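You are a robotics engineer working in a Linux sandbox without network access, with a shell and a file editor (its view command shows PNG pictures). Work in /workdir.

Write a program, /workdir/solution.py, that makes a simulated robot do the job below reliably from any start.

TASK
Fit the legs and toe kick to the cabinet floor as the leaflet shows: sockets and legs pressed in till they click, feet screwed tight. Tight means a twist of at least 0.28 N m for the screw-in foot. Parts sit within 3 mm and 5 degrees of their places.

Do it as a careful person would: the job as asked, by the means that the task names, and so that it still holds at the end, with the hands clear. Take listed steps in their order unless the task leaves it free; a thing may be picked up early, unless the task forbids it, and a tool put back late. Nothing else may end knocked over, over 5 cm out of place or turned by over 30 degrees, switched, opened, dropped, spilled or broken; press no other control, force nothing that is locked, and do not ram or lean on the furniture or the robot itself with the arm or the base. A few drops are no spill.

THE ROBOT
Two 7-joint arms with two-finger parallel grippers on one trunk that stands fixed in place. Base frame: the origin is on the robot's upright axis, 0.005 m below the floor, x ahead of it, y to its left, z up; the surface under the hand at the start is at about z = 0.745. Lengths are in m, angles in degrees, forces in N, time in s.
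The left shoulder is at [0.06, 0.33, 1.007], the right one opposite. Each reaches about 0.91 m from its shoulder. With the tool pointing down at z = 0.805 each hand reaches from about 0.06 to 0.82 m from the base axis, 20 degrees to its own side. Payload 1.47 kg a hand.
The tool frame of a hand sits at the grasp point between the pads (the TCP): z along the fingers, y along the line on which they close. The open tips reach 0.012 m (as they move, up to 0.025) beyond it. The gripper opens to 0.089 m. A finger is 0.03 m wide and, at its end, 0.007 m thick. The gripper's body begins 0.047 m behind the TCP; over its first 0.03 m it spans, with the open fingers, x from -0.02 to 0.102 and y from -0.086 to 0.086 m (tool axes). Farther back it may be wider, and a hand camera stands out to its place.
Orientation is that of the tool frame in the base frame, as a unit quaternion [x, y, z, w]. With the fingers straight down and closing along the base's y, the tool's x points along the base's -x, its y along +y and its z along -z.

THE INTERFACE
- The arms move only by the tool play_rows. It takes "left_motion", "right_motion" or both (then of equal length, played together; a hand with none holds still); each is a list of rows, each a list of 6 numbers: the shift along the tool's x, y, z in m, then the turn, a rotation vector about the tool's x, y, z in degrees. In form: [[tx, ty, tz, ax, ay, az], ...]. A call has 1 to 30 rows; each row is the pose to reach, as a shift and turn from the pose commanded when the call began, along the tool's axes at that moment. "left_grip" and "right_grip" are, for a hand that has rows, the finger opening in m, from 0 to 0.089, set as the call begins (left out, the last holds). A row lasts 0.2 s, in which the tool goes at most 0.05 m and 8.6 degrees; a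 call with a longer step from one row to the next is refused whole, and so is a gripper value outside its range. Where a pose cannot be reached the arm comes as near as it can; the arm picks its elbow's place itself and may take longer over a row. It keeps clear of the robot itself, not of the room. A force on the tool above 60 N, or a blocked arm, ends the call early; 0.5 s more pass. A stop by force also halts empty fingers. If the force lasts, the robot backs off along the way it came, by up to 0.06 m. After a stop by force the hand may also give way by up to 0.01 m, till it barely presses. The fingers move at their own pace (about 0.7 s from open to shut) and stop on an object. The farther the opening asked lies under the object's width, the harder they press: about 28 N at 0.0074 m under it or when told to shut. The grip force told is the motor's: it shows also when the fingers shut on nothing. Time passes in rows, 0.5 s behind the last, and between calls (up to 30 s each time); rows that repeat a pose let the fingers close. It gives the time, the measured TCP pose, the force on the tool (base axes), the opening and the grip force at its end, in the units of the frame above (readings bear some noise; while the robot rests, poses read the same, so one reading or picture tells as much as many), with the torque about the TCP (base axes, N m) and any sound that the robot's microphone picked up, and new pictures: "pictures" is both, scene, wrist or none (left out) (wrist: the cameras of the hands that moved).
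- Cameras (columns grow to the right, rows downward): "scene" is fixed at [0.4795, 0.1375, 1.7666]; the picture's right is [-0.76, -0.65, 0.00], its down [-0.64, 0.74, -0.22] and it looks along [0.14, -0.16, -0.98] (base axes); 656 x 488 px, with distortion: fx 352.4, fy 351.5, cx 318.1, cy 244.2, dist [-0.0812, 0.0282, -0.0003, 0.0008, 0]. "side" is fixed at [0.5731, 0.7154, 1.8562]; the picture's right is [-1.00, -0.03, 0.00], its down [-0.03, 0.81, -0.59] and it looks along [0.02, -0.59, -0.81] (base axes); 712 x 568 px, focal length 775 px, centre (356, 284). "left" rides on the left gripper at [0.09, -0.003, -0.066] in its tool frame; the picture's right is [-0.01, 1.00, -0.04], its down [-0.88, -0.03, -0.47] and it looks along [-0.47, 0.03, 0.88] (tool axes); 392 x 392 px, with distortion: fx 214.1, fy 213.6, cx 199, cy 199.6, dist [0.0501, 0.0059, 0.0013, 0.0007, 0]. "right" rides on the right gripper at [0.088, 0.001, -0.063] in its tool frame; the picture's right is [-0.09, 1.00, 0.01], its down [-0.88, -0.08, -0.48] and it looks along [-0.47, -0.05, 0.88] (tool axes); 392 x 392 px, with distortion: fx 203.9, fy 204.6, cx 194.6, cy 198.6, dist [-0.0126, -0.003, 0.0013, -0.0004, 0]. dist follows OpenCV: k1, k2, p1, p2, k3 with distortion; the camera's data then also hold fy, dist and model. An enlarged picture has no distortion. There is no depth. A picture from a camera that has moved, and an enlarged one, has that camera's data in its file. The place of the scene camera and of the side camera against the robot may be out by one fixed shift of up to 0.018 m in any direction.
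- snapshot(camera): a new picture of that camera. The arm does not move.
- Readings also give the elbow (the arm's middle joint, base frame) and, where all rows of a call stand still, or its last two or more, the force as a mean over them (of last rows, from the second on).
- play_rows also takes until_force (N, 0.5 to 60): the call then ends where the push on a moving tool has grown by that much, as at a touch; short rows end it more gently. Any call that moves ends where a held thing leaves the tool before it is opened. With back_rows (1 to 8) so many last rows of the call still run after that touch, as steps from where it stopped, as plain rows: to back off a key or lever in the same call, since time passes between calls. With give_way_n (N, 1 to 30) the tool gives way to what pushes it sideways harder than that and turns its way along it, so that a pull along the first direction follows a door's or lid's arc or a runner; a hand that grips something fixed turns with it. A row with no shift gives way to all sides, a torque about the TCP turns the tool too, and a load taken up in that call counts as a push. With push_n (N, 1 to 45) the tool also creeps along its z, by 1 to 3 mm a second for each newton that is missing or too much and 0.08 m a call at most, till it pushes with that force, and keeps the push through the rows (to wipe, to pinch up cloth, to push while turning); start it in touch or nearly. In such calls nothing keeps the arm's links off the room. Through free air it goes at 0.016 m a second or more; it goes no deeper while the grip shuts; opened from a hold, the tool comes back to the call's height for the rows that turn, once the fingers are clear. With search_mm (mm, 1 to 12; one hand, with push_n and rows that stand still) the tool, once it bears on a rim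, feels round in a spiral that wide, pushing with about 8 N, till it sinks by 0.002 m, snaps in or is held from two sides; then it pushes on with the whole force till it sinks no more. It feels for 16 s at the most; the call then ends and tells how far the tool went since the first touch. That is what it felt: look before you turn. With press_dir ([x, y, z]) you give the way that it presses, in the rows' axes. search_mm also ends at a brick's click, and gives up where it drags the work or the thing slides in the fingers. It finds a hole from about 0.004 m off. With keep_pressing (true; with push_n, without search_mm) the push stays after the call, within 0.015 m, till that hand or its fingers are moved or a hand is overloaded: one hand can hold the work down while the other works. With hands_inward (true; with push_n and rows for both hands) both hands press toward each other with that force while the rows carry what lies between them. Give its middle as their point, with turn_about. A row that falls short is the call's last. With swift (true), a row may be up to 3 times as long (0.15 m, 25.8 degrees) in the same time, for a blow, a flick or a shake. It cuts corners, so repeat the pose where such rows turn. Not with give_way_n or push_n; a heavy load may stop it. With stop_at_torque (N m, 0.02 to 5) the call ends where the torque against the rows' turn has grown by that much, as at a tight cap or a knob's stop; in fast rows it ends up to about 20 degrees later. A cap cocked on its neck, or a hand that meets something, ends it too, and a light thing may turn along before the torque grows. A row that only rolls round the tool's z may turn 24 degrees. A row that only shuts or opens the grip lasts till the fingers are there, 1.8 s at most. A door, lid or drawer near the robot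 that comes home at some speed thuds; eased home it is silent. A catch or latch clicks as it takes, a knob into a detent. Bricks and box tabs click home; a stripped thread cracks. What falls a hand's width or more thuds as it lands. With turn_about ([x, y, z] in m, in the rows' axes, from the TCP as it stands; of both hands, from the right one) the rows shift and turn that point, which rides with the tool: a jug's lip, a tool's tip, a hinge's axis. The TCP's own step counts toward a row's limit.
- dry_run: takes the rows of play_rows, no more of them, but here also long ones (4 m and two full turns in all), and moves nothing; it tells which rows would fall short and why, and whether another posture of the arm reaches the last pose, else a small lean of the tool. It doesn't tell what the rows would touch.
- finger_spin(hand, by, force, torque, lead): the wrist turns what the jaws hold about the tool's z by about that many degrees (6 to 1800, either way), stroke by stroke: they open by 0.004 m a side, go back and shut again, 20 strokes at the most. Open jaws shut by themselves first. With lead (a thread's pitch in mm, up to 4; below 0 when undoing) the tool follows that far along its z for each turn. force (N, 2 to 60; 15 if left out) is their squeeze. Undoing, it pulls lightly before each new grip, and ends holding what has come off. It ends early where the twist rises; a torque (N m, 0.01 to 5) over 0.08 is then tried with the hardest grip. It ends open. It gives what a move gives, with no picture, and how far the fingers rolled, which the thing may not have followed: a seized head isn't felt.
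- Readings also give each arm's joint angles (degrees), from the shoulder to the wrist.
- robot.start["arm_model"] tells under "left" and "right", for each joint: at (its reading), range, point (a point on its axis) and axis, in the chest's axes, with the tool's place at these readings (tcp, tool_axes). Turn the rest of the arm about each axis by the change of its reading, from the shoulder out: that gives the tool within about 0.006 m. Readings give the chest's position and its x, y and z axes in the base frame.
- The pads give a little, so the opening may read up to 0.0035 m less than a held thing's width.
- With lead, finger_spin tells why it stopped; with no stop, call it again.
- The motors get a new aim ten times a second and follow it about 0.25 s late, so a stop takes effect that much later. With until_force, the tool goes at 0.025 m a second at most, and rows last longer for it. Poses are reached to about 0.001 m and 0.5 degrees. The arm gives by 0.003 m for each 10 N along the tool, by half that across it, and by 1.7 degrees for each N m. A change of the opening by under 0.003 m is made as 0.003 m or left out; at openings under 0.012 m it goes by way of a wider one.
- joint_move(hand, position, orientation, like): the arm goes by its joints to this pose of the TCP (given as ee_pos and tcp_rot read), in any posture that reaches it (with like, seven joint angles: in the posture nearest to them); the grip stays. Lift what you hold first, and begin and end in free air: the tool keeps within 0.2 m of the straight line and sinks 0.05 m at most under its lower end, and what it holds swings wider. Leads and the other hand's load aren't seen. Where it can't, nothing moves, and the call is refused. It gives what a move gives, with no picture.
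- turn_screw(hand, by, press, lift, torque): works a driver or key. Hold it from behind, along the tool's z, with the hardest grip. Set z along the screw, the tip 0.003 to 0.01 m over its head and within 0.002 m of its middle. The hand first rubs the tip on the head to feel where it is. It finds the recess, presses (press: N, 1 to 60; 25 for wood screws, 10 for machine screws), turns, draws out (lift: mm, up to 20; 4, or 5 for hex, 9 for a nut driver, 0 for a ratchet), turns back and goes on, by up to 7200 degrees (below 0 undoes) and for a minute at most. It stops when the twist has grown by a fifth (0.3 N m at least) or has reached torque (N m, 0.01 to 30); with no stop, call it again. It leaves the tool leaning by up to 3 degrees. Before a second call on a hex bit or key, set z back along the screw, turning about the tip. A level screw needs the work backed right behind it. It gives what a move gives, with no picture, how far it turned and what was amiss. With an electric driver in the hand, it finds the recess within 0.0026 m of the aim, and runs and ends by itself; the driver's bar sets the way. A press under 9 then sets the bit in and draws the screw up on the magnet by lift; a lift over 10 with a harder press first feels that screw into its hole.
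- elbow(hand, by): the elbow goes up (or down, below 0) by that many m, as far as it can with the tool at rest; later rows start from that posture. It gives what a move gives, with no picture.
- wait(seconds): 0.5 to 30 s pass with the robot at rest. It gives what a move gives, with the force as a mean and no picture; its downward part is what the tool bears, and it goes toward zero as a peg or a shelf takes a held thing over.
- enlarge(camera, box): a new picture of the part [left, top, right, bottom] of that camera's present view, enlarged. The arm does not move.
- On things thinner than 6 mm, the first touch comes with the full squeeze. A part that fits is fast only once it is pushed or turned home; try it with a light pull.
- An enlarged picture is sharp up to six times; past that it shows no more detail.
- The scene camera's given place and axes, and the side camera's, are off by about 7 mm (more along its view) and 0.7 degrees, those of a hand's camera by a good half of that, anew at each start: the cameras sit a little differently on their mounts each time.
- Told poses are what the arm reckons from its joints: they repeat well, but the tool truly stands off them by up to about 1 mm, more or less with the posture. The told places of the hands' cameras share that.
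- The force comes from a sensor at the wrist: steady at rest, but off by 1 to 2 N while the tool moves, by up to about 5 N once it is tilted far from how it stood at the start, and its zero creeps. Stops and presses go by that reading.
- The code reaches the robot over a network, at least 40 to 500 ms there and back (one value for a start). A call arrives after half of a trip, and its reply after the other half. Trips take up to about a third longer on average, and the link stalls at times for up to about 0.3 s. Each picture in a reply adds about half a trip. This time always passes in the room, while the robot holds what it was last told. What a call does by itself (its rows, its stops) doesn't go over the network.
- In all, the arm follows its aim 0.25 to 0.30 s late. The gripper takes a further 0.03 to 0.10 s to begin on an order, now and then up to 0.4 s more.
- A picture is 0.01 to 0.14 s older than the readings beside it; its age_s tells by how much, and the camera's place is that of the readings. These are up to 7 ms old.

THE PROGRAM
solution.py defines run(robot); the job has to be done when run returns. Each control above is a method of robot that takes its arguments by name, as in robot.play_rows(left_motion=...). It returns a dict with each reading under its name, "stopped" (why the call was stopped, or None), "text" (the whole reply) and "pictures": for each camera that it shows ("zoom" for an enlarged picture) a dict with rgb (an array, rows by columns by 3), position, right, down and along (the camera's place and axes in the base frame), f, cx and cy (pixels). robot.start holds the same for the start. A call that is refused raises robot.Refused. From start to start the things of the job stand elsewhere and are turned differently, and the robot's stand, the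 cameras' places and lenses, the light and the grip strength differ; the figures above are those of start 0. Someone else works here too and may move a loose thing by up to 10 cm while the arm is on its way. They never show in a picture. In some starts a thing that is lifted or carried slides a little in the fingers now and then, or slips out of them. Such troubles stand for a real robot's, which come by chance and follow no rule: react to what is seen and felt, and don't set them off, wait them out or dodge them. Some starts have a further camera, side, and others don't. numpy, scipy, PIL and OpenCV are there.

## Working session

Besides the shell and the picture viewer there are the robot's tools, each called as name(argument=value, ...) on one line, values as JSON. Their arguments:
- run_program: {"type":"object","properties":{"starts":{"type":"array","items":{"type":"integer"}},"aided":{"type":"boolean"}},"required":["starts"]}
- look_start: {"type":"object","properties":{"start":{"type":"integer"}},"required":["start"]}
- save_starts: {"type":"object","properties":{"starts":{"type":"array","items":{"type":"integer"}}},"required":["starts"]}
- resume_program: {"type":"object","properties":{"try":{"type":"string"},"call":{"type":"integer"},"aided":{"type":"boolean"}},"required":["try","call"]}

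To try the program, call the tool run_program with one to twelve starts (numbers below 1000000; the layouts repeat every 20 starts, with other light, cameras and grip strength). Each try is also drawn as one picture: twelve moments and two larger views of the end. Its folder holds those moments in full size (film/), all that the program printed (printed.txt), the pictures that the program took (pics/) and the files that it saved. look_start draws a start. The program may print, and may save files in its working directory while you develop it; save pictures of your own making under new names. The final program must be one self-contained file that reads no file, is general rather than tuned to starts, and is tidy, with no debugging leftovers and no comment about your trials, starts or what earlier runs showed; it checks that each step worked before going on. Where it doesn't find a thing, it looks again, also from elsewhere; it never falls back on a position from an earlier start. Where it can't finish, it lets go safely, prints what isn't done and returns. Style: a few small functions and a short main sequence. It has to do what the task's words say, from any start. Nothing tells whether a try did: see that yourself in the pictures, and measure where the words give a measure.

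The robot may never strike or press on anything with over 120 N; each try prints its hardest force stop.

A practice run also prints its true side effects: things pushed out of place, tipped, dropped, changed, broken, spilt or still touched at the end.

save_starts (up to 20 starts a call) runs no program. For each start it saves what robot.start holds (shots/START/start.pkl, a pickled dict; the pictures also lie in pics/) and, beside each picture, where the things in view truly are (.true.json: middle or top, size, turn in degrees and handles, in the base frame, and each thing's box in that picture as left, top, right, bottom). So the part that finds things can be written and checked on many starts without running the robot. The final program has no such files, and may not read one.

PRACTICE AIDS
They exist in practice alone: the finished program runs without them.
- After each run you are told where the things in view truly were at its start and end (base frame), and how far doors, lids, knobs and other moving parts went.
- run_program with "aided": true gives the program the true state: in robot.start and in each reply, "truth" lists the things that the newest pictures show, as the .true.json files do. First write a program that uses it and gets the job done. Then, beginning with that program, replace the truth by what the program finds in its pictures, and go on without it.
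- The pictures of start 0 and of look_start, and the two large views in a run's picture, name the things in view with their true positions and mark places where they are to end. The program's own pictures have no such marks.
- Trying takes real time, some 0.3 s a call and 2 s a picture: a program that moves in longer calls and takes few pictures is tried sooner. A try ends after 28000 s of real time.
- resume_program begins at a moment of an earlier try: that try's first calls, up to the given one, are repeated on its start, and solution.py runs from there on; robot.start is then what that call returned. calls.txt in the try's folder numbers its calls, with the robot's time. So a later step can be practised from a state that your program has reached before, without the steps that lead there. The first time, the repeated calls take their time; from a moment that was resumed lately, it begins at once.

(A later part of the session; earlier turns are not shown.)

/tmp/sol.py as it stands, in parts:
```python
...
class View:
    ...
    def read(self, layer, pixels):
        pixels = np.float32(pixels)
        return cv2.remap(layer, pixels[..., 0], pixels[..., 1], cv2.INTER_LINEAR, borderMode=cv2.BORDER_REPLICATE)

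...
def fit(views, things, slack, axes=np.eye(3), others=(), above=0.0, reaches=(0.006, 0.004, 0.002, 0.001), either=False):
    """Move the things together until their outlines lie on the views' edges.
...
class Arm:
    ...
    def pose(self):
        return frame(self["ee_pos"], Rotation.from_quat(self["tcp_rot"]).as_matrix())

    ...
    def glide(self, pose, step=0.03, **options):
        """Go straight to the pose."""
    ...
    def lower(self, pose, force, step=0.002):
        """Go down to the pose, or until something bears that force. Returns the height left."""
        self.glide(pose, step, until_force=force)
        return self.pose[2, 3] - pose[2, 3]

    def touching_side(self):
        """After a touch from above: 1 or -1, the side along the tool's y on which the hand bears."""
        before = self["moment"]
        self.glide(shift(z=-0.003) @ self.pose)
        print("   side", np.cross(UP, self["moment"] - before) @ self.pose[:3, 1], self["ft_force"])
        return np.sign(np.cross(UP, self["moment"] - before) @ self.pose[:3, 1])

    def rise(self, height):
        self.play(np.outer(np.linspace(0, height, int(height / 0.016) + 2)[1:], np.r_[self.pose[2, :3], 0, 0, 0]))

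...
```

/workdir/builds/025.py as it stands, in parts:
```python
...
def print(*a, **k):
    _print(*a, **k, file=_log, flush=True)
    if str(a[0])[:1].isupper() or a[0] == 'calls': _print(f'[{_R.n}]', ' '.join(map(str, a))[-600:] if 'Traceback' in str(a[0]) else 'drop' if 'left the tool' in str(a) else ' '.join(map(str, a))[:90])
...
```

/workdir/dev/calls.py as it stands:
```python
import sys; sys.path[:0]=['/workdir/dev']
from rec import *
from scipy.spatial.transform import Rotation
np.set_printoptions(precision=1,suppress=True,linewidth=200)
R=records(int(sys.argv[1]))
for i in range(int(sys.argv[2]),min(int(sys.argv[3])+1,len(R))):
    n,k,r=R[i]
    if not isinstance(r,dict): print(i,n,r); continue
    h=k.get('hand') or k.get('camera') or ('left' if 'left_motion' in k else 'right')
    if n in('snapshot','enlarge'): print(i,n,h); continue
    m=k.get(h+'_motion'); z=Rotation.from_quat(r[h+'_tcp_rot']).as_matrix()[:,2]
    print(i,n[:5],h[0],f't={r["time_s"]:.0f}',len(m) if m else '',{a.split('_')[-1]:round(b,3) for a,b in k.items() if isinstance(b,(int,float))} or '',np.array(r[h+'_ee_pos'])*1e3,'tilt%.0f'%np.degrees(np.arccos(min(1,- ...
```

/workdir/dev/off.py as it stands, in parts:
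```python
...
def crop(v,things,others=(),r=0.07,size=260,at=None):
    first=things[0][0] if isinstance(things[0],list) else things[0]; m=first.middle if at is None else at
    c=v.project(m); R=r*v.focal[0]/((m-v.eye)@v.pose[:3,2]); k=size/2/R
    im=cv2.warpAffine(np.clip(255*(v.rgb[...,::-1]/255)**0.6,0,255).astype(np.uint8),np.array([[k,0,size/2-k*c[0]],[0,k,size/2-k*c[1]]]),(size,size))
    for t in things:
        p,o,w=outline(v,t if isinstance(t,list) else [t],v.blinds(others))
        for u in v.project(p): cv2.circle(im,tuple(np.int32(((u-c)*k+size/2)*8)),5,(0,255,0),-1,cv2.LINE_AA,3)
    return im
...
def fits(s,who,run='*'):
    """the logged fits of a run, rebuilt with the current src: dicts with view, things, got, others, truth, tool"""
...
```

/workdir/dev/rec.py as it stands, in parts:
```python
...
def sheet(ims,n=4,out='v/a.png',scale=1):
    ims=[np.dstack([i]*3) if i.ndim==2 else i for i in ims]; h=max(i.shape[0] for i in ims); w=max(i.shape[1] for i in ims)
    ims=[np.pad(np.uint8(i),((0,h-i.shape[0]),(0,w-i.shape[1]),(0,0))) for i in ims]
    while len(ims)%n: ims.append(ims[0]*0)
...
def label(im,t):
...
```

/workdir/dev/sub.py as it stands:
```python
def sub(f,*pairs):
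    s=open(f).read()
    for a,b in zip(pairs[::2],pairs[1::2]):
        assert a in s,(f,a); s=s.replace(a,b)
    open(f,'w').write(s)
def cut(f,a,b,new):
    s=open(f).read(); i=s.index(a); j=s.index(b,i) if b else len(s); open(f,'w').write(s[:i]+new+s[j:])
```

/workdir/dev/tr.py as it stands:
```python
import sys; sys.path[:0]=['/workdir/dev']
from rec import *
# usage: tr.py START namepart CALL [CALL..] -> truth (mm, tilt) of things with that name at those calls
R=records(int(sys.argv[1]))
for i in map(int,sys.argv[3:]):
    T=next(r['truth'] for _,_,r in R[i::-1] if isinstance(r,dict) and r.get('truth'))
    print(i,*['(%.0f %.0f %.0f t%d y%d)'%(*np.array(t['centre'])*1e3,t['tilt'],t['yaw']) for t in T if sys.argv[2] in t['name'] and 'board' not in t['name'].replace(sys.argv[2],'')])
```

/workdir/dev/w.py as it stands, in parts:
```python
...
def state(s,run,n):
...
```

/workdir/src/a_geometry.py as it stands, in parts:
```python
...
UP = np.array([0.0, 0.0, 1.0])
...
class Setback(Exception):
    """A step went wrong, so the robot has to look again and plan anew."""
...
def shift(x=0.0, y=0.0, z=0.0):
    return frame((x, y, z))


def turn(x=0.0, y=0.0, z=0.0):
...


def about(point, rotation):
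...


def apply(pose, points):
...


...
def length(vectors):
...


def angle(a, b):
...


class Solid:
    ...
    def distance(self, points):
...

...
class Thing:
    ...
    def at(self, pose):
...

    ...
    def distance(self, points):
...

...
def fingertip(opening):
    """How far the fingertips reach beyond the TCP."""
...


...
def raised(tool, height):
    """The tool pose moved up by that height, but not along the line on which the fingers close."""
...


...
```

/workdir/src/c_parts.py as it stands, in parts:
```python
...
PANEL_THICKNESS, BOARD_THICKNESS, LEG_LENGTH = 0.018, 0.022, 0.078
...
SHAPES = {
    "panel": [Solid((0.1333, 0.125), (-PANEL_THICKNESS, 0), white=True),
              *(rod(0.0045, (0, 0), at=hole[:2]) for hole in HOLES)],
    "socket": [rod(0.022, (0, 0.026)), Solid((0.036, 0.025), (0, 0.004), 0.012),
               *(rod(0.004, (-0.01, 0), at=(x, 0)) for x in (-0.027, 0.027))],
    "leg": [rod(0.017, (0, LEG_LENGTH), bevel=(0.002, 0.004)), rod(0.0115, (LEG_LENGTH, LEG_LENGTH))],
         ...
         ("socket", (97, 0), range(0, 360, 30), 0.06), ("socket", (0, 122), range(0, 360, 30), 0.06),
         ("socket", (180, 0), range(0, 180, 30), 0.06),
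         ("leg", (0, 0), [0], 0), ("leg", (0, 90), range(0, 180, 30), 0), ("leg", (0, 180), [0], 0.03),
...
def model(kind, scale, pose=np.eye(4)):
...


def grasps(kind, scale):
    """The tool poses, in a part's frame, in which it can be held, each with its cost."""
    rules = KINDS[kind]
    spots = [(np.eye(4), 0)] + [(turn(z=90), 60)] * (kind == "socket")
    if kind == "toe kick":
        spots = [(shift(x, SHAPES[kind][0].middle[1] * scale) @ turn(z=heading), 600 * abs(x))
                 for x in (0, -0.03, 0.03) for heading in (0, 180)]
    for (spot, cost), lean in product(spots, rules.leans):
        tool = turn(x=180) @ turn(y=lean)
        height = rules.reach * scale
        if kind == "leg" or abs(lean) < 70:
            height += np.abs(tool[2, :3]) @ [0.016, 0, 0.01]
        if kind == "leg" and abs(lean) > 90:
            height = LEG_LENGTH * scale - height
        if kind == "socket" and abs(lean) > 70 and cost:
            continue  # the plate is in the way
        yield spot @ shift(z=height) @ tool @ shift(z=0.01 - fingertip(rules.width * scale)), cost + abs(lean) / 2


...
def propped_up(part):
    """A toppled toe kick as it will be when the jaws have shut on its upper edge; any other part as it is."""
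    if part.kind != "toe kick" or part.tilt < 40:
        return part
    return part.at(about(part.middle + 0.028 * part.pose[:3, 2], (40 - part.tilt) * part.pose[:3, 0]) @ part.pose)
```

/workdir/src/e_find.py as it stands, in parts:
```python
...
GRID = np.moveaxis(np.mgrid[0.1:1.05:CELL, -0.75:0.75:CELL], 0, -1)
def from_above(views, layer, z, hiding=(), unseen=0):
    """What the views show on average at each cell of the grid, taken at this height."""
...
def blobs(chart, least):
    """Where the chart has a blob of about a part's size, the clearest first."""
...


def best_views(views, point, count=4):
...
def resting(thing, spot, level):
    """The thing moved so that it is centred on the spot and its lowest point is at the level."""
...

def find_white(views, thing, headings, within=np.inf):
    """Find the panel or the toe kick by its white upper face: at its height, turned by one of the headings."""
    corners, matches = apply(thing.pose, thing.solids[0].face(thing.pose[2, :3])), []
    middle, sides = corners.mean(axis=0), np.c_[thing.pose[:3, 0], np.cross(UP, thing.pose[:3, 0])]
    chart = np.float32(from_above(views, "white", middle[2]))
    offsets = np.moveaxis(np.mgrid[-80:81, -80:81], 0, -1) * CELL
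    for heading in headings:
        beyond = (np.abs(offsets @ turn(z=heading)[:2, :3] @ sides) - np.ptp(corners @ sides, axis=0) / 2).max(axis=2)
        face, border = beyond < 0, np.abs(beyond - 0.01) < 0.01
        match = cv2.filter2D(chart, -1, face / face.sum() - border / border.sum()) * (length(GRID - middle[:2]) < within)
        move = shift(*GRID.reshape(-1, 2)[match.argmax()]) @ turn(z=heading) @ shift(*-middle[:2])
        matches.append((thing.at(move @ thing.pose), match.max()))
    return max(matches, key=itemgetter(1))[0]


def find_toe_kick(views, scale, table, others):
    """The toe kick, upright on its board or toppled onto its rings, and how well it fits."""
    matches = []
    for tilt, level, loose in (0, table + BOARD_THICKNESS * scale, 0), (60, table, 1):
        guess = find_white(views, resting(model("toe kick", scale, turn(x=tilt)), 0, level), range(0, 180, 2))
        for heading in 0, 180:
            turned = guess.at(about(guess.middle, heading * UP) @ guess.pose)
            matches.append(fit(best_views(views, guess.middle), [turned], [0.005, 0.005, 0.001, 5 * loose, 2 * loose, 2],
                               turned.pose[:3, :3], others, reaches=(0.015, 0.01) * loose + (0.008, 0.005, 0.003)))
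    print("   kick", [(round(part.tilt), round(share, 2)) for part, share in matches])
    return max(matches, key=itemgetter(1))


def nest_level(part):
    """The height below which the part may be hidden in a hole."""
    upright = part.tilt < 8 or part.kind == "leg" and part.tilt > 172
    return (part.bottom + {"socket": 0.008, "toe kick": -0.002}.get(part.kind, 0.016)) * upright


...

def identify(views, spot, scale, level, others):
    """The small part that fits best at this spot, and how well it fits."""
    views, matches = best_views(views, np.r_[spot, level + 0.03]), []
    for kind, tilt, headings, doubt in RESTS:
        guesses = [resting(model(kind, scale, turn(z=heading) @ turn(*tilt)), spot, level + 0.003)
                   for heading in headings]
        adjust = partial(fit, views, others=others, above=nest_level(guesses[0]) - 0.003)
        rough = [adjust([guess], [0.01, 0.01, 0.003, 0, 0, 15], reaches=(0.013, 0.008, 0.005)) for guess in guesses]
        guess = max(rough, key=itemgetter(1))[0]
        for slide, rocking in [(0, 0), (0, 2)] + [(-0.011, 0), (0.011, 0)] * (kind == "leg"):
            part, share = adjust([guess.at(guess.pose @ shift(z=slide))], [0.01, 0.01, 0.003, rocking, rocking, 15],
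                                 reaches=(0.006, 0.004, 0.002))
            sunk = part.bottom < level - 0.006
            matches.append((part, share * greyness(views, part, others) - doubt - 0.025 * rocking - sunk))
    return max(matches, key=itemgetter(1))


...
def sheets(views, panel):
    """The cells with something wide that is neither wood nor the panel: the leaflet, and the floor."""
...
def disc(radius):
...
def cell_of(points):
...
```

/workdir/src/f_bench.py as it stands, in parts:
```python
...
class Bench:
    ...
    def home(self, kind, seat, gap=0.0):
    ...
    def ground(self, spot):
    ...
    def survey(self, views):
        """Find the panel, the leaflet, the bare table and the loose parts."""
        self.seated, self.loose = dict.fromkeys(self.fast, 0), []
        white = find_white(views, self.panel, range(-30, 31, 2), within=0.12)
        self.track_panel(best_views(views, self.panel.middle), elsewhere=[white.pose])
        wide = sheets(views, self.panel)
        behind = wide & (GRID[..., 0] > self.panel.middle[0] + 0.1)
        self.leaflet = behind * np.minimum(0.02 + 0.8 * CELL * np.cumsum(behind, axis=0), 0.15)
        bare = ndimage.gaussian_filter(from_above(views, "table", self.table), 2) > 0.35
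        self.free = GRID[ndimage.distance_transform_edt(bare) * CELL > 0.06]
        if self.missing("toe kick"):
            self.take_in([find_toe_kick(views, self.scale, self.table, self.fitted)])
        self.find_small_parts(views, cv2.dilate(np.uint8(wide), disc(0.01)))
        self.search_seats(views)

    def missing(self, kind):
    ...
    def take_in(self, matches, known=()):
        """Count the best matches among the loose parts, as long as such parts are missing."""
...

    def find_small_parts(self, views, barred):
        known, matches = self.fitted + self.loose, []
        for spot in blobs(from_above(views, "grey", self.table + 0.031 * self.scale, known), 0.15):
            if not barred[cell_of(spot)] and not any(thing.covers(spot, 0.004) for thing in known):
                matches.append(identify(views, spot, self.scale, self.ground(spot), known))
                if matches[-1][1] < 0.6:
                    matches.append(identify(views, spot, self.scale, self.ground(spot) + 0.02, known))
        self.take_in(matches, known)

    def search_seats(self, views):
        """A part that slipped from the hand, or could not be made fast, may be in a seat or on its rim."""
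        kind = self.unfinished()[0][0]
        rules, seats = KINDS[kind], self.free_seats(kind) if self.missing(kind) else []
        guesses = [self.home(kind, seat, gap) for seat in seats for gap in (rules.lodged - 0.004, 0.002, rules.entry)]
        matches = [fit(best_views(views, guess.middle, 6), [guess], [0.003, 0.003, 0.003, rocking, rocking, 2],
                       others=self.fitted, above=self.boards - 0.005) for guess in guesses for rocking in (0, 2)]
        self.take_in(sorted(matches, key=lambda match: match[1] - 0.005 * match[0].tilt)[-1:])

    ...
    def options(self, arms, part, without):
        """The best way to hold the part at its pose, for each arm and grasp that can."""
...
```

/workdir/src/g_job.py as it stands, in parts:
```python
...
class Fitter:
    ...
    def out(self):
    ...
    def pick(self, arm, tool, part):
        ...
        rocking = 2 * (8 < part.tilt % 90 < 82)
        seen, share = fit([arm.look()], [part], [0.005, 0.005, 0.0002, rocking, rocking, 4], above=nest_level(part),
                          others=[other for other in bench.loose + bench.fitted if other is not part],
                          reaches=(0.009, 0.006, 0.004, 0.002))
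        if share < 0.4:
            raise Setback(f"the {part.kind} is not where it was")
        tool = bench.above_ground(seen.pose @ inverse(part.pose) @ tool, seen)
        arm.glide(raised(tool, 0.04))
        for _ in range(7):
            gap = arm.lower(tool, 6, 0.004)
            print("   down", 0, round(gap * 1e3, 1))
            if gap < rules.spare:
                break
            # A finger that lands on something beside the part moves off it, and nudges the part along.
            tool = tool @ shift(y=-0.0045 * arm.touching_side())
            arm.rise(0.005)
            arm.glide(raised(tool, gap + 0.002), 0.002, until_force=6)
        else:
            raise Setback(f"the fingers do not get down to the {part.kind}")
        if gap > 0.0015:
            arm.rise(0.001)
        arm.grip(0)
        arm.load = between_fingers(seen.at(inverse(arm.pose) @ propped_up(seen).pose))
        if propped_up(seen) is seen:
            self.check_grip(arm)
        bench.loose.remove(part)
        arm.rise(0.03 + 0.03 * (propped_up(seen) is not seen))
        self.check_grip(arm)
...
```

```bash
cd /workdir; rm -f v/a.png; sed -n '/\[549 t/,$p' runs/025_start48/log.txt | grep -v "kick\|track_panel\|tighten" | cut -c1-150; python3 dev/tr.py 48 foot 587 630 645 713 761 825; python3 dev/calls.py 48 642 664 | cut -c1-130; cat > /tmp/t.py <<'E'
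import sys; sys.path[:0]=['dev']
from w import *
sheet([label(crop(x['view'],[x['got']],r=0.07,size=300),x['n']) for x in fits(48,['pick','track_load'],'025') if x['n']>588],4)
E
python3 /tmp/t.py | head
```

```text
[549 t=1191] right foot [ 0.5064 -0.4255] -> 0 tilts 0 0
   554 pick 0.83 -0.2 0.4 -0.0 0.0 0.0 0.5
   down 0 -0.1
   chaos foot [ 0.5879 -0.19    0.8559] 80
Setback: left the tool
[588] survey s=1.0428 [0.4322 0.0357 0.7532] f54(544,-172,-2) f62(364,-209,19)
[588 t=1260] left foot [ 0.5435 -0.1716] -> 0 tilts 9 45
   593 pick 0.65 -0.9 0.2 -0.0 0.2 0.9 0.6
   down 0 -0.6
   chaos foot [ 0.5395 -0.0564  0.9188] 142
   heard 600 thud
Setback: left the tool
[631] survey s=1.0428 [0.4319 0.0355 0.7532] f60(363,-209,20) f96(524,-141,-2)
[631 t=1354] left foot [ 0.3632 -0.2094] -> 2 tilts 15 45
   634 pick 0.83 -0.1 -0.2 -0.1 0.2 -0.5 0.7
   down 0 -0.2
   gauge 0.1 [-0.8  0.1  0.6]
   646 track_load 0.70 2.8 -0.1 0.0 0.0 0.2 -1.2
   gap foot 2 [-0.5  0.6 13.6]
   stroke -154 13.5 0.01 0.0543
Setback: the foot is not screwed down tight
[714] survey s=1.0428 [0.4325 0.0359 0.7532] f0(368,145,92) f96(524,-141,-2)
[714 t=1527] left foot [0.368  0.1449] -> 2 tilts 0 0
   717 pick 0.44 -2.3 3.6 0.0 0.0 0.0 0.2
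   down 0 -1.1
   gauge -1.0 [0.9 0.  1.8]
   727 track_load 0.21 -1.1 1.0 0.0 -0.0 -0.0 -0.9
Setback: the foot has twisted in the hand
[762] survey s=1.0428 [0.4324 0.0357 0.7532] f1(364,151,91) f90(525,-140,-1)
[762 t=1630] left foot [0.3636 0.151 ] -> 2 tilts 16 15
   765 pick 0.29 -1.9 2.6 -0.0 -0.0 -0.0 0.6
Setback: the foot is not where it was
[794] survey s=1.0428 [0.4324 0.0359 0.7532] f1(359,148,83) f96(524,-141,-2)
[794 t=1696] left foot [0.3594 0.1482] -> 2 tilts 14 15
   797 pick 0.21 3.1 -2.2 0.0 -0.0 -0.0 0.4
Setback: the foot is not where it was
[826] survey s=1.0428 [0.4328 0.036  0.7532] f1(364,149,89) f90(525,-140,-0)
[826 t=1769] left foot [0.364  0.1486] -> 0 tilts 1 0
   829 pick 0.36 0.9 1.2 -0.0 -0.0 -0.0 0.1
Setback: the foot is not where it was
Not done: foot 1, foot 3
calls 834 sim 1801.4 real 2007 cpu 290
587 (370 -202 787 t60 y-35) (337 -44 852 t0 y66) (461 -61 852 t0 y-133) (549 -178 765 t53 y80)
630 (370 -202 787 t60 y-35) (337 -44 852 t0 y66) (461 -61 852 t0 y-133) (514 -147 773 t96 y-59)
645 (362 138 884 t0 y-107) (337 -44 852 t0 y66) (461 -61 852 t0 y-133) (514 -147 773 t96 y-59)
713 (364 143 859 t29 y-163) (337 -44 852 t0 y66) (461 -61 852 t0 y-133) (514 -147 773 t96 y-60)
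761 (362 145 860 t37 y-179) (337 -44 852 t0 y66) (461 -61 852 t0 y-133) (514 -147 773 t96 y-60)
825 (362 145 860 t37 y-179) (337 -44 852 t0 y66) (461 -61 852 t0 y-133) (514 -147 773 t96 y-60)
642 snapshot left
643 play_ l t=1409 2  [362.3 125.7 933. ] tilt45 F [-0.9  0.3 -0.2] w55.3  
644 play_ l t=1414 23 {'force': 4} [362.9 125.9 898.3] tilt45 F [-0.8  0.1  0.6] w55.3  and): the force on the tool changed by as 
645 play_ l t=1415 3  [368.3 133.  913.5] tilt45 F [-0.8  0.1 -0.2] w55.3  
646 snapshot left
647 play_ l t=1417 2  [369.3 131.2 904.3] tilt45 F [-1.   0.1 -0.2] w55.3  
648 play_ l t=1418 2  [369.3 131.1 900.9] tilt45 F [-0.9  0.2 -0.2] w55.3  
649 play_ l t=1420 11 {'force': 11} [368.9 131.7 895.2] tilt46 F [-2.6  1.5  1.3] w55.3  nd): the force on the tool changed by as 
650 play_ l t=1422 1 {'grip': 0.069} [369.8 131.  895.5] tilt45 F [-0.9  0.1 -0.1] w69.2  
651 play_ l t=1423 3  [369.4 131.1 940.7] tilt45 F [-0.9  0.2  0.1] w69.2  
652 play_ l t=1424 1 {'grip': 0.069} [369.5 131.  940.4] tilt45 F [-0.8  0.  -0.1] w69.2  
653 joint l t=1426   [360.  137.6 932.2] tilt0 F [ 0.5 -0.3  1.7] w69.2  
654 snapshot left
655 play_ l t=1428 2  [361.9 137.4 916.8] tilt0 F [ 0.6 -0.1  1.9] w69.2  
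656 play_ l t=1431 10 {'force': 4} [361.5 136.9 892. ] tilt0 F [ 0.7 -0.2  1.6] w69.2  
657 play_ l t=1432 1 {'grip': 0.069} [361.6 136.9 892. ] tilt0 F [ 0.7 -0.2  1.7] w69.2  
658 play_ l t=1435 8  [361.8 137.4 891.9] tilt0 F [ 0.8 -0.2  1.5] w69.2  
659 play_ l t=1437 1 {'grip': 0.0} [361.8 137.3 892.2] tilt0 F [1.5 2.  4. ] w54.3  
660 play_ l t=1438 30 {'torque': 0.12} [362.1 137.7 892.5] tilt0 F [ 1.1 -0.4  2.4] w54.3  nd): the torque grew by the amount aske
661 play_ l t=1440 4 {'n': 24, 'pressing': 1} [362.8 137.2 892.2] tilt0 F [-6.6  3.7 25.6] w54.3  
662 play_ l t=1441 3 {'n': 24, 'pressing': 1} [363.  136.9 892.3] tilt0 F [-5.9  2.7 23.9] w54.3  
663 play_ l t=1443 3 {'n': 24, 'pressing': 1} [362.9 136.4 892.2] tilt0 F [-4.1  1.4 22.4] w54.3  
664 play_ l t=1444 3 {'n': 24, 'pressing': 1} [363.1 136.  892.2] tilt0 F [-5.5  0.4 24.5] w54.3  
```

View /workdir/v/a.png

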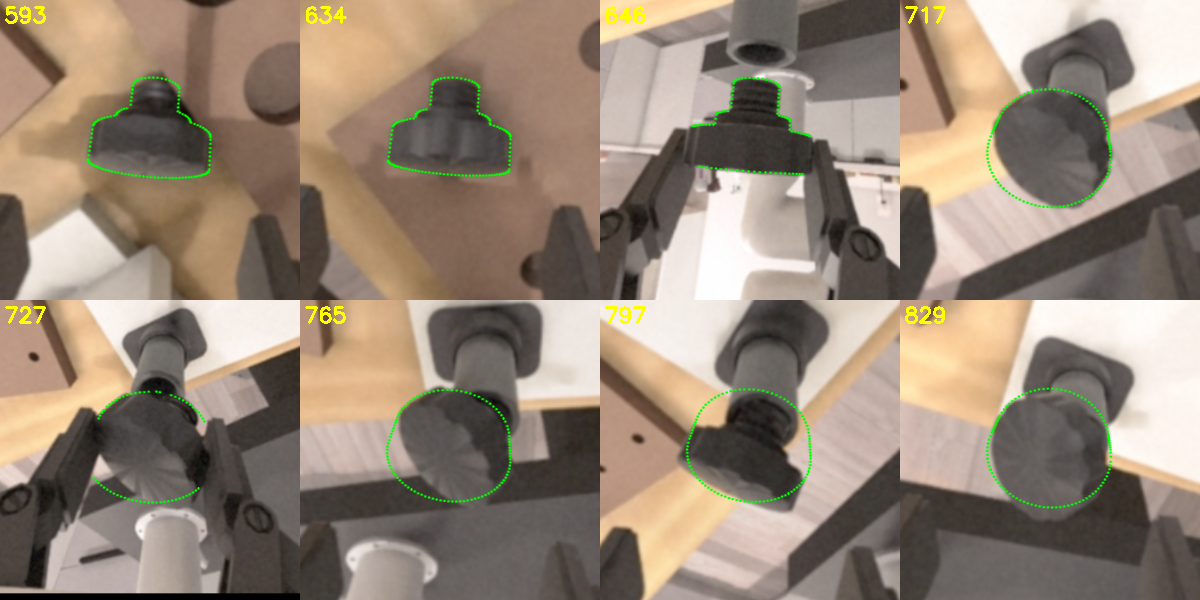

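```bash
cd /workdir; cat > dev/feet.py <<'E'
import sys,glob,re
for run in sys.argv[1:]:
  for d in sorted(glob.glob(f'/workdir/runs/{int(run):03d}_*/log.txt')):
    L=open(d).read(); m=re.search(r's=([\d.]+)',L)
    if not m: continue
    s=float(m[1]); out=[]
    for b in re.split(r'\n(?=\[\d+ t=)',L):
        if 'gap foot' not in b: continue
        t=re.search(r'tilts (\d+) (\d+)',b); g=[round(float(x)/s,1) for x in re.findall(r'gap foot.*?([\d.]+) *\]',b)]; st=re.findall(r'stroke \S+ (\S+)',b); T=[float(x) for x in re.findall(r'tighten (\S+)',b)]
        out.append(f"{t[2] if t[2]!='0' else ''}{g}r{st[-1] if st else ''}T{len(T)}:{max(T+[0])}")
    if out: print(d.split('/')[-2][-2:],s,*out)
E
python3 dev/feet.py 19 20 25
```

```text
27 1.0507 [13.5]r0.0T25:0.76 [11.7]r0.5T8:0.8 [11.3]r0.1T8:0.76 [11.5]r0.3T8:0.62
29 0.987 [12.4]r0.0T7:0.69 15[12.6]r0.1T8:0.71 15[12.7]r0.2T7:0.69 45[13.0]r0.6T8:0.88
30 0.9517 [12.7]r0.3T7:0.75 15[12.4]r0.0T8:1.05 15[12.8]r0.4T8:0.95 30[13.1]r0.7T8:1.13
32 0.9605 [9.9]r0.0T9:0.73 [10.7]r0.5T9:0.85 [10.4]r0.2T8:1.04 [10.7]r0.6T8:0.98
22 0.9369 [11.4]r0.5T10:1.31 [11.1]r0.2T8:0.77 15[11.1]r0.2T9:0.82 65[11.0]r0.0T8:1.22
23 1.0038 [13.5]r0.2T7:0.64 [13.5]r0.3T8:0.73 [13.6]r0.4T8:0.74 15[13.5]r0.3T9:0.75
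31 0.9747 [12.3]r0.3T8:0.69 [12.4]r0.3T8:0.72 [12.2]r0.2T9:0.87 [12.3]r0.2T8:0.85
33 1.0744 [10.2]r0.0T10:0.86 [10.6]r0.2T9:0.61 [10.8]r0.3T9:0.74 [10.8]r0.5T10:0.72
34 1.0335 [11.0]r0.1T9:0.67 [11.3]r0.4T8:0.65 [11.0]r0.2T15:0.74
35 0.9234 [12.6]r0.1T7:0.74 [12.8]r0.3T10:0.63 [12.7]r0.2T7:0.7 [12.6]r0.1T7:0.73
36 0.95 [12.9]r0.0T6:0.65 [13.2]r0.2T7:1.22 [13.2]r0.1T6:1.1 [14.1]r1.1T7:1.09
37 0.9795 [11.0]r0.3T6:0.83 [10.9]r0.2T7:0.77 [10.9]r0.3T8:0.89 [10.0]r0.0T6:0.8
38 0.9844 [10.9]r0.2T8:0.91 [11.2]r0.6T8:1.16 15[10.9]r0.2T8:1.12 [10.9]r0.3T8:0.95
39 1.0088 [13.0]r0.2T7:1.05 [13.3]r0.5T7:1.09 [13.2]r0.5T9:0.79 15[13.3]r0.6T9:1.02
41 1.0252 [11.5]r0.2T7:1.08 [11.5]r0.2T7:1.31 [11.4]r0.1T7:1.24 30[11.4]r0.0T7:0.57
47 1.0511 [10.7]r0.0T21:1.13 [11.3]r0.0T8:0.61 [11.3]r0.0T7:0.59
48 1.0428 [10.7]r0.4T10:1.0 [10.9]r0.5T9:0.9 45[13.0]r13.5T21:0.16
```

```bash
cd /workdir; python3 - <<'E'
import sys; sys.path[:0]=['dev']
from sub import *
sub('src/c_parts.py','''        yield spot @ shift(z=height) @ tool @ shift(z=0.01 - fingertip(rules.width * scale)), cost + abs(lean) / 2
''','''        if kind != "leg" and lean < -15:
            cost += 2 * abs(lean)  # the camera would look too flatly at the seat
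        yield spot @ shift(z=height) @ tool @ shift(z=0.01 - fingertip(rules.width * scale)), cost + abs(lean) / 2
''','("socket", (180, 0), range(0, 180, 30), 0.06)','("socket", (180, 0), range(0, 180, 30), 0.15)')
sub('src/e_find.py','sunk = part.bottom < level - 0.006','sunk = part.bottom < ground - 0.006','def identify(views, spot, scale, level, others):','def identify(views, spot, scale, ground, lift, others):',
 '''"""The small part that fits best at this spot, and how well it fits."""
    views, matches = best_views(views, np.r_[spot, level + 0.03]), []''','''"""The small part that fits best at this spot, about `lift` above the ground, and how well it fits."""
    views, matches = best_views(views, np.r_[spot, ground + lift + 0.027]), []''','spot, level + 0.003)','spot, ground + lift)')
cut('src/f_bench.py','                matches.append(identify(views, spot, self.scale, self.ground(spot), known))','        self.take_in(matches, known)','''                for lift in 0.003, 0.012, 0.023:  # on the ground, in a board, on a board
                    matches.append(identify(views, spot, self.scale, self.ground(spot), lift, known))
                    if matches[-1][1] > 0.6 or max(share for _, share in matches[-2:]) < 0.1:
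                        break
''')
sub('src/f_bench.py',' or max(share for _, share in matches[-2:]) < 0.1:',':')
cut('src/f_bench.py','        guesses = [self.home(kind, seat, gap)','        self.take_in(sorted','''        guesses = [(self.home(kind, seat, gap), rocking)
                   for seat, gap, rocking in product(seats, (rules.lodged - 0.004, 0.002, rules.entry), (0, 2))]
        for seat, heading in product(seats, range(0, 360, 60)):
            part = self.home(kind, seat, rules.lodged - 0.004)
            guesses.append((part.at(part.pose @ turn(*25 * turn(z=heading)[:3, 0])), 6))
        matches = [fit(best_views(views, guess.middle, 6), [guess], [0.003, 0.003, 0.003, rocking, rocking, 2],
                       others=self.fitted, above=self.boards - 0.005) for guess, rocking in guesses]
''')
sub('src/f_bench.py','match[1] - 0.005 * match[0].tilt','match[1] - 0.005 * min(match[0].tilt, 12)')
cut('src/g_job.py','        for _ in range(7):\n            gap = arm.lower(tool, 6','        if gap > 0.0015:','''        gap = arm.lower(tool, 6, 0.004)
        for _ in range(4):
            print("   down", 0, round(gap * 1e3, 1))
            if gap > rules.spare:  # a finger is on something beside the part: move off it, nudging the part along
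                tool = tool @ shift(y=-0.0045 * arm.touching_side())
                arm.rise(0.005)
                arm.glide(raised(tool, gap + 0.002), 0.002, until_force=6)
                gap = arm.lower(tool, 6, 0.004)
        if gap > rules.spare:
            raise Setback(f"the fingers do not get down to the {part.kind}")
''')
E
rm -f v/a.png; cat > dev/k3.py <<'E'
from w import *
ims=[]
for s,n in (42,324),(43,370),(45,344),(49,414):
    B,A,V,T=state(s,'025',n); B.seated=dict.fromkeys(B.fast,0); t=[t for t in T if t['name']=='toe kick'][0]; c=np.array(t['centre'])
    k,x=find_toe_kick(V,B.scale,B.table,B.fitted); B.loose=[k]; print(s,round(x,2),round(k.tilt),t['tilt'],(apply(k.pose,np.array([0,0.0132,0.042])*B.scale)-c)*1e3,len(B.options(A,k,k)))
    ims+=[label(crop(v,[k],r=0.2,size=330,at=c),s) for v in best_views(V,c,2)]
sheet(ims,4)
E
python3 dev/k3.py 2>&1 | grep -v "   kick" | head
```

```text
42 0.42 81 24 [314.5807  69.425  -22.7103] 0
43 0.61 72 93 [ 256.1387 -118.2834  -20.7966] 0
45 0.12 0 24 [278.8839 -18.6276  34.6507] 0
49 0.18 59 71 [-113.1113  707.3145  -23.821 ] 15
```

View /workdir/v/a.png

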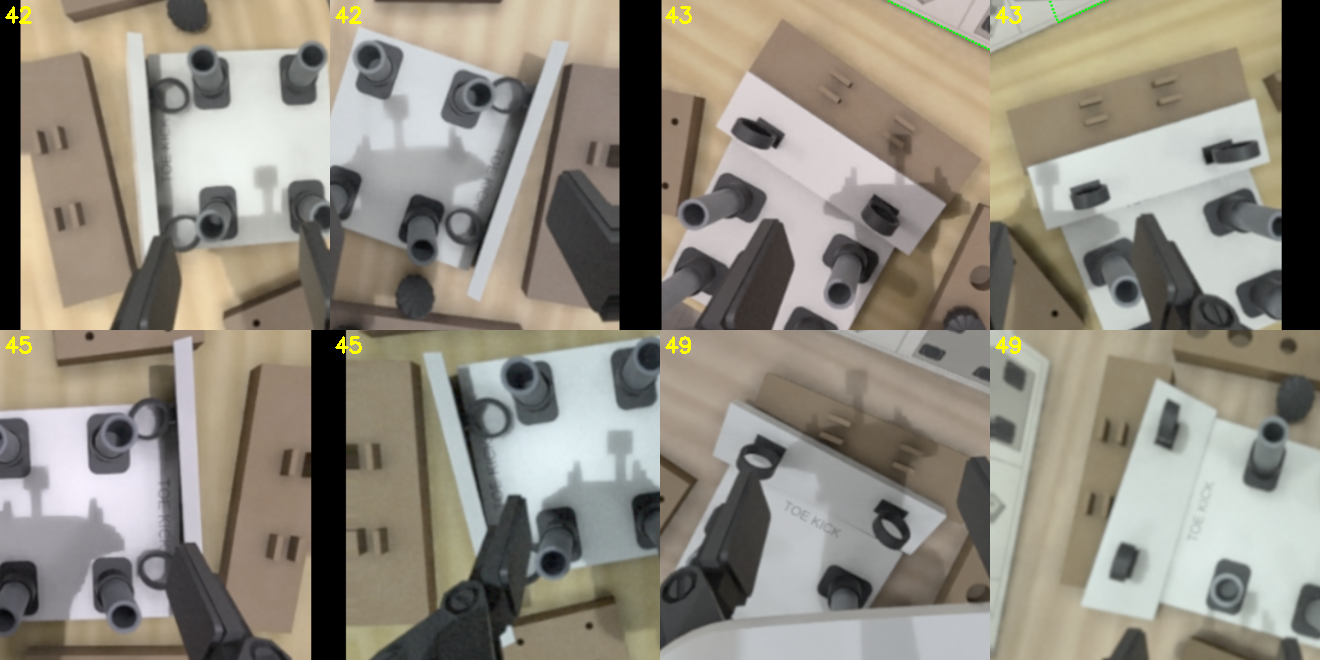

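```bash
cd /workdir; for s in 41 42 43 45 46 47 48 49; do grep -m3 "   kick" runs/025_start$s/log.txt | sed 's/np.float64//g; s/[][() ]//g' | tr '\n' ' '; echo; done; python3 - <<'E'
import sys; sys.path[:0]=['dev']
from sub import *
cut('src/e_find.py','def find_toe_kick','def nest_level','''def toe_kick_guesses(views, scale, table, allowed, others):
    """Where the toe kick may be: upright on its board, toppled onto its rings, or anyhow with its rings in sight."""
    for tilt, level in (0, table + BOARD_THICKNESS * scale), (60, table):
        guess = find_white(views, resting(model("toe kick", scale, turn(x=tilt)), 0, level), range(0, 180, 2), allowed)
        yield from (guess.at(about(guess.middle, heading * UP) @ guess.pose) for heading in (0, 180))
    ring = SHAPES["toe kick"][-1].middle * scale
    for first, last in permutations(blobs(from_above(views, "grey", table + 0.045, others) * allowed, 0.04), 2):
        if abs(length(last - first) / 2 - ring[0]) < 0.01:
            heading = np.angle((last - first) @ [1, 1j], deg=True)
            for tilt, height in (25, 0.03), (25, 0.05), (-20, 0.06), (-70, 0.06):
                middle = shift(*(first + last) / 2, table + height) @ turn(z=heading) @ turn(x=tilt)
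                yield model("toe kick", scale, middle @ shift(z=-ring[2]))


def find_toe_kick(views, scale, table, allowed, others):
    """The toe kick, and how well it fits."""
    matches = []
    for guess in toe_kick_guesses(views, scale, table, allowed, others):
        fallen = int(guess.tilt > 1)
        slack = [0.005, 0.005, 0.003, 5, 2, 2] if fallen else [0.005, 0.005, 0.001, 0, 0, 2]
        matches.append(fit(best_views(views, guess.middle), [guess], slack, guess.pose[:3, :3], others,
                           reaches=(0.015, 0.01) * fallen + (0.008, 0.005, 0.003)))
        if len(matches) > 1 and max(share for _, share in matches) > 0.6:
            break
    print("   kick", [(round(part.tilt), float(round(share, 2))) for part, share in matches])
    return max(matches, key=itemgetter(1))


''')
sub('src/e_find.py','def find_white(views, thing, headings, within=np.inf):','def find_white(views, thing, headings, allowed):','* (length(GRID - middle[:2]) < within)','* allowed',
 'upper face: at its height, turned by one of the headings.','upper face: on an allowed cell, turned by one of the headings.')
sub('src/f_bench.py','range(-30, 31, 2), within=0.12)','range(-30, 31, 2), length(GRID - self.panel.middle[:2]) < 0.12)',
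'''        if self.missing("toe kick"):
            self.take_in([find_toe_kick(views, self.scale, self.table, self.fitted)])
        self.find_small_parts(views, cv2.dilate(np.uint8(wide), disc(0.01)))
''','''        allowed = cv2.dilate(np.uint8(wide), disc(0.01)) == 0
        if self.missing("toe kick"):
            self.take_in([find_toe_kick(views, self.scale, self.table, allowed, self.fitted)])
        self.find_small_parts(views, allowed)
''','def find_small_parts(self, views, barred):','def find_small_parts(self, views, allowed):','if not barred[cell_of(spot)] and','if allowed[cell_of(spot)] and')
sub('src/c_parts.py','''    return part.at(about(part.middle + 0.028 * part.pose[:3, 2], (40 - part.tilt) * part.pose[:3, 0]) @ part.pose)''',
'''    edge, hinge = part.middle + 0.028 * part.pose[:3, 2], part.pose[:3, 0] * np.sign(part.pose[2, 1])
    return part.at(about(edge, (40 - part.tilt) * hinge) @ part.pose)''')
sub('dev/k3.py','B.table,B.fitted)','B.table,cv2.dilate(np.uint8(sheets(V,B.panel)), disc(0.01)) == 0,B.fitted)',"(49,414):","(49,414),(41,424),(47,489):")
E
python3 dev/k3.py 2>&1 | cut -c1-420 | head -14
```

```text
kick0,0.43,0,0.75,54,0.12,67,0.14 kick0,0.45,0,0.79,79,0.48,55,0.06 kick0,0.32,0,0.2,66,0.59,68,0.61 
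kick0,0.39,0,0.77,43,0.14,62,0.11 kick0,0.12,0,0.04,81,0.42,60,0.06 kick0,0.22,0,0.1,75,0.51,59,0.11 
kick0,0.77,0,0.42,59,0.41,52,0.09 kick0,0.28,0,0.16,72,0.61,59,0.08 kick0,0.19,0,0.13,81,0.49,54,0.07 
kick0,0.45,0,0.8,41,0.19,67,0.22 kick0,0.12,0,0.06,63,0.09,55,0.08 kick0,0.21,0,0.32,71,0.55,60,0.09 
kick0,0.51,0,0.79,74,0.1,54,0.1 kick0,0.43,0,0.75,54,0.24,75,0.29 kick0,0.47,0,0.78,57,0.15,72,0.14 
kick0,0.44,0,0.76,54,0.09,69,0.09 kick0,0.48,0,0.75,62,0.44,55,0.18 kick0,0.45,0,0.75,82,0.17,57,0.07 
kick0,0.38,0,0.73,59,0.34,56,0.16 kick0,0.4,0,0.79,82,0.34,85,0.27 kick0,0.4,0,0.74,86,0.39,90,0.36 
kick0,0.44,0,0.77,66,0.14,57,0.1 kick0,0.47,0,0.8,65,0.27,58,0.2 kick0,0.5,0,0.82,60,0.08,58,0.09 
   kick [(0, 0.12), (0, 0.04), (70, 0.1), (81, 0.11), (22, 0.17), (23, 0.19), (12, 0.17), (76, 0.11), (28, 0.18), (23, 0.21), (7, 0.21), (69, 0.16), (40, 0.21), (22, 0.21), (4, 0.24), (86, 0.15), (11, 0.23), (19, 0.22), (6, 0.22), (73, 0.14), (27, 0.18), (20, 0.2), (3, 0.19), (76, 0.12), (25, 0.22), (10, 0.21), (15, 0.19), (55, 0.14), (22, 0.18), (27, 0.19), (1, 0.16), (68, 0.13), (28, 0.14), (26, 0.15), (14, 0.15), 
42 0.62 24 24 [-0.1308 -0.2054 -0.627 ] 21
   kick [(0, 0.28), (0, 0.16), (70, 0.13), (71, 0.13), (20, 0.21), (26, 0.21), (12, 0.21), (72, 0.15), (11, 0.24), (24, 0.22), (11, 0.21), (76, 0.19), (32, 0.2), (24, 0.19), (8, 0.24), (51, 0.18), (23, 0.17), (31, 0.17), (21, 0.2), (75, 0.16), (23, 0.15), (22, 0.15), (10, 0.19), (59, 0.12), (18, 0.17), (19, 0.17), (22, 0.17), (69, 0.1), (22, 0.21), (23, 0.22), (16, 0.2), (63, 0.13), (31, 0.17), (27, 0.21), (13, 0.2),
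43 0.66 93 93 [-0.8835 -0.1989  0.6639] 0
   kick [(0, 0.12), (0, 0.06), (38, 0.07), (59, 0.15), (18, 0.16), (19, 0.16), (16, 0.16), (64, 0.15), (20, 0.17), (27, 0.18), (13, 0.17), (77, 0.16), (15, 0.19), (24, 0.18), (17, 0.17), (75, 0.17), (11, 0.17), (19, 0.24), (12, 0.18), (80, 0.16), (16, 0.2), (24, 0.22), (10, 0.24), (76, 0.15), (13, 0.22), (18, 0.21), (5, 0.17), (69, 0.15), (27, 0.17), (25, 0.2), (8, 0.17), (81, 0.14), (30, 0.17), (16, 0.19), (10, 0.17
45 0.65 24 24 [0.4711 0.2435 0.4727] 28
   kick [(0, 0.16), (0, 0.13), (62, 0.18), (64, 0.09), (15, 0.23), (28, 0.15), (3, 0.22), (68, 0.18), (25, 0.0), (25, 0.0), (20, 0.0), (70, 0.0), (25, 0.17), (30, 0.18), (13, 0.21), (51, 0.15), (28, 0.25), (19, 0.27), (20, 0.0), (54, 0.16), (19, 0.1), (28, 0.18), (23, 0.32), (71, 0.12), (11, 0.19), (3, 0.25), (12, 0.27), (71, 0.61)]
49 0.61 71 71 [ 0.5869  0.5729 -1.1461] 0
   kick [(0, 0.32), (0, 0.2), (66, 0.54), (70, 0.47), (14, 0.19), (29, 0.17), (8, 0.17), (84, 0.12), (32, 0.17), (25, 0.15), (14, 0.13), (60, 0.15), (32, 0.15), (26, 0.17), (4, 0.17), (64, 0.1), (20, 0.17), (23, 0.17), (4, 0.15), (69, 0.1), (17, 0.14), (21, 0.16), (16, 0.15), (58, 0.14), (23, 0.17), (25, 0.18), (14, 0.16), (62, 0.14), (15, 0.07), (10, 0.08), (21, 0.1), (70, 0.12), (25, 0.04), (20, 0.06), (25, 0.05), 
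41 0.54 66 68 [17.9096 34.5599 19.1321] 11
   kick [(0, 0.28), (0, 0.25), (47, 0.29), (71, 0.22), (23, 0.27), (26, 0.27), (16, 0.19), (76, 0.16), (17, 0.37), (20, 0.4), (16, 0.39), (57, 0.23), (23, 0.26), (15, 0.24), (4, 0.22), (62, 0.14), (21, 0.23), (25, 0.37), (23, 0.36), (63, 0.18), (23, 0.28), (28, 0.37), (13, 0.39), (74, 0.21), (21, 0.16), (25, 0.2), (41, 0.25), (73, 0.28), (19, 0.17), (19, 0.17), (19, 0.13), (53, 0.19), (24, 0.03), (25, 0.0), (20, 0.0)
47 0.4 20 70 [-158.8075 -366.9381   15.4794] 13
```

```bash
cd /workdir; rm -f v/a.png; python3 - <<'E'
import sys; sys.path[:0]=['dev']
from sub import *
sub('src/e_find.py','[(round(part.tilt), float(round(share, 2))) for part, share in matches])','len(matches), sorted((float(round(share, 2)), round(part.tilt)) for part, share in matches)[-4:])')
E
cat > /tmp/t.py <<'E'
import sys; sys.path[:0]=['dev']
from w import *
ims=[]
for s,n in (41,424),(47,489),(43,370),(49,414),(45,66),(46,66),(48,71),(42,65):
    B,A,V,T=state(s,'025',n)
    raw=ndimage.gaussian_filter(from_above(V, "neutral", B.panel.pose[2, 3], unseen=1), 2); neutral=raw>0.4
    cells = np.c_[GRID.reshape(-1, 2), np.full(neutral.size, B.panel.pose[2, 3])]
    neutral &= B.panel.distance(cells).reshape(neutral.shape) > 0.01
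    ims.append(label(np.uint8(np.dstack([raw*255]+[cv2.morphologyEx(np.uint8(neutral), cv2.MORPH_OPEN, disc(r))*200 for r in(0.07,0.05)])),s))
sheet(ims,3)
E
python3 /tmp/t.py | head
```

```text
(no output)
```

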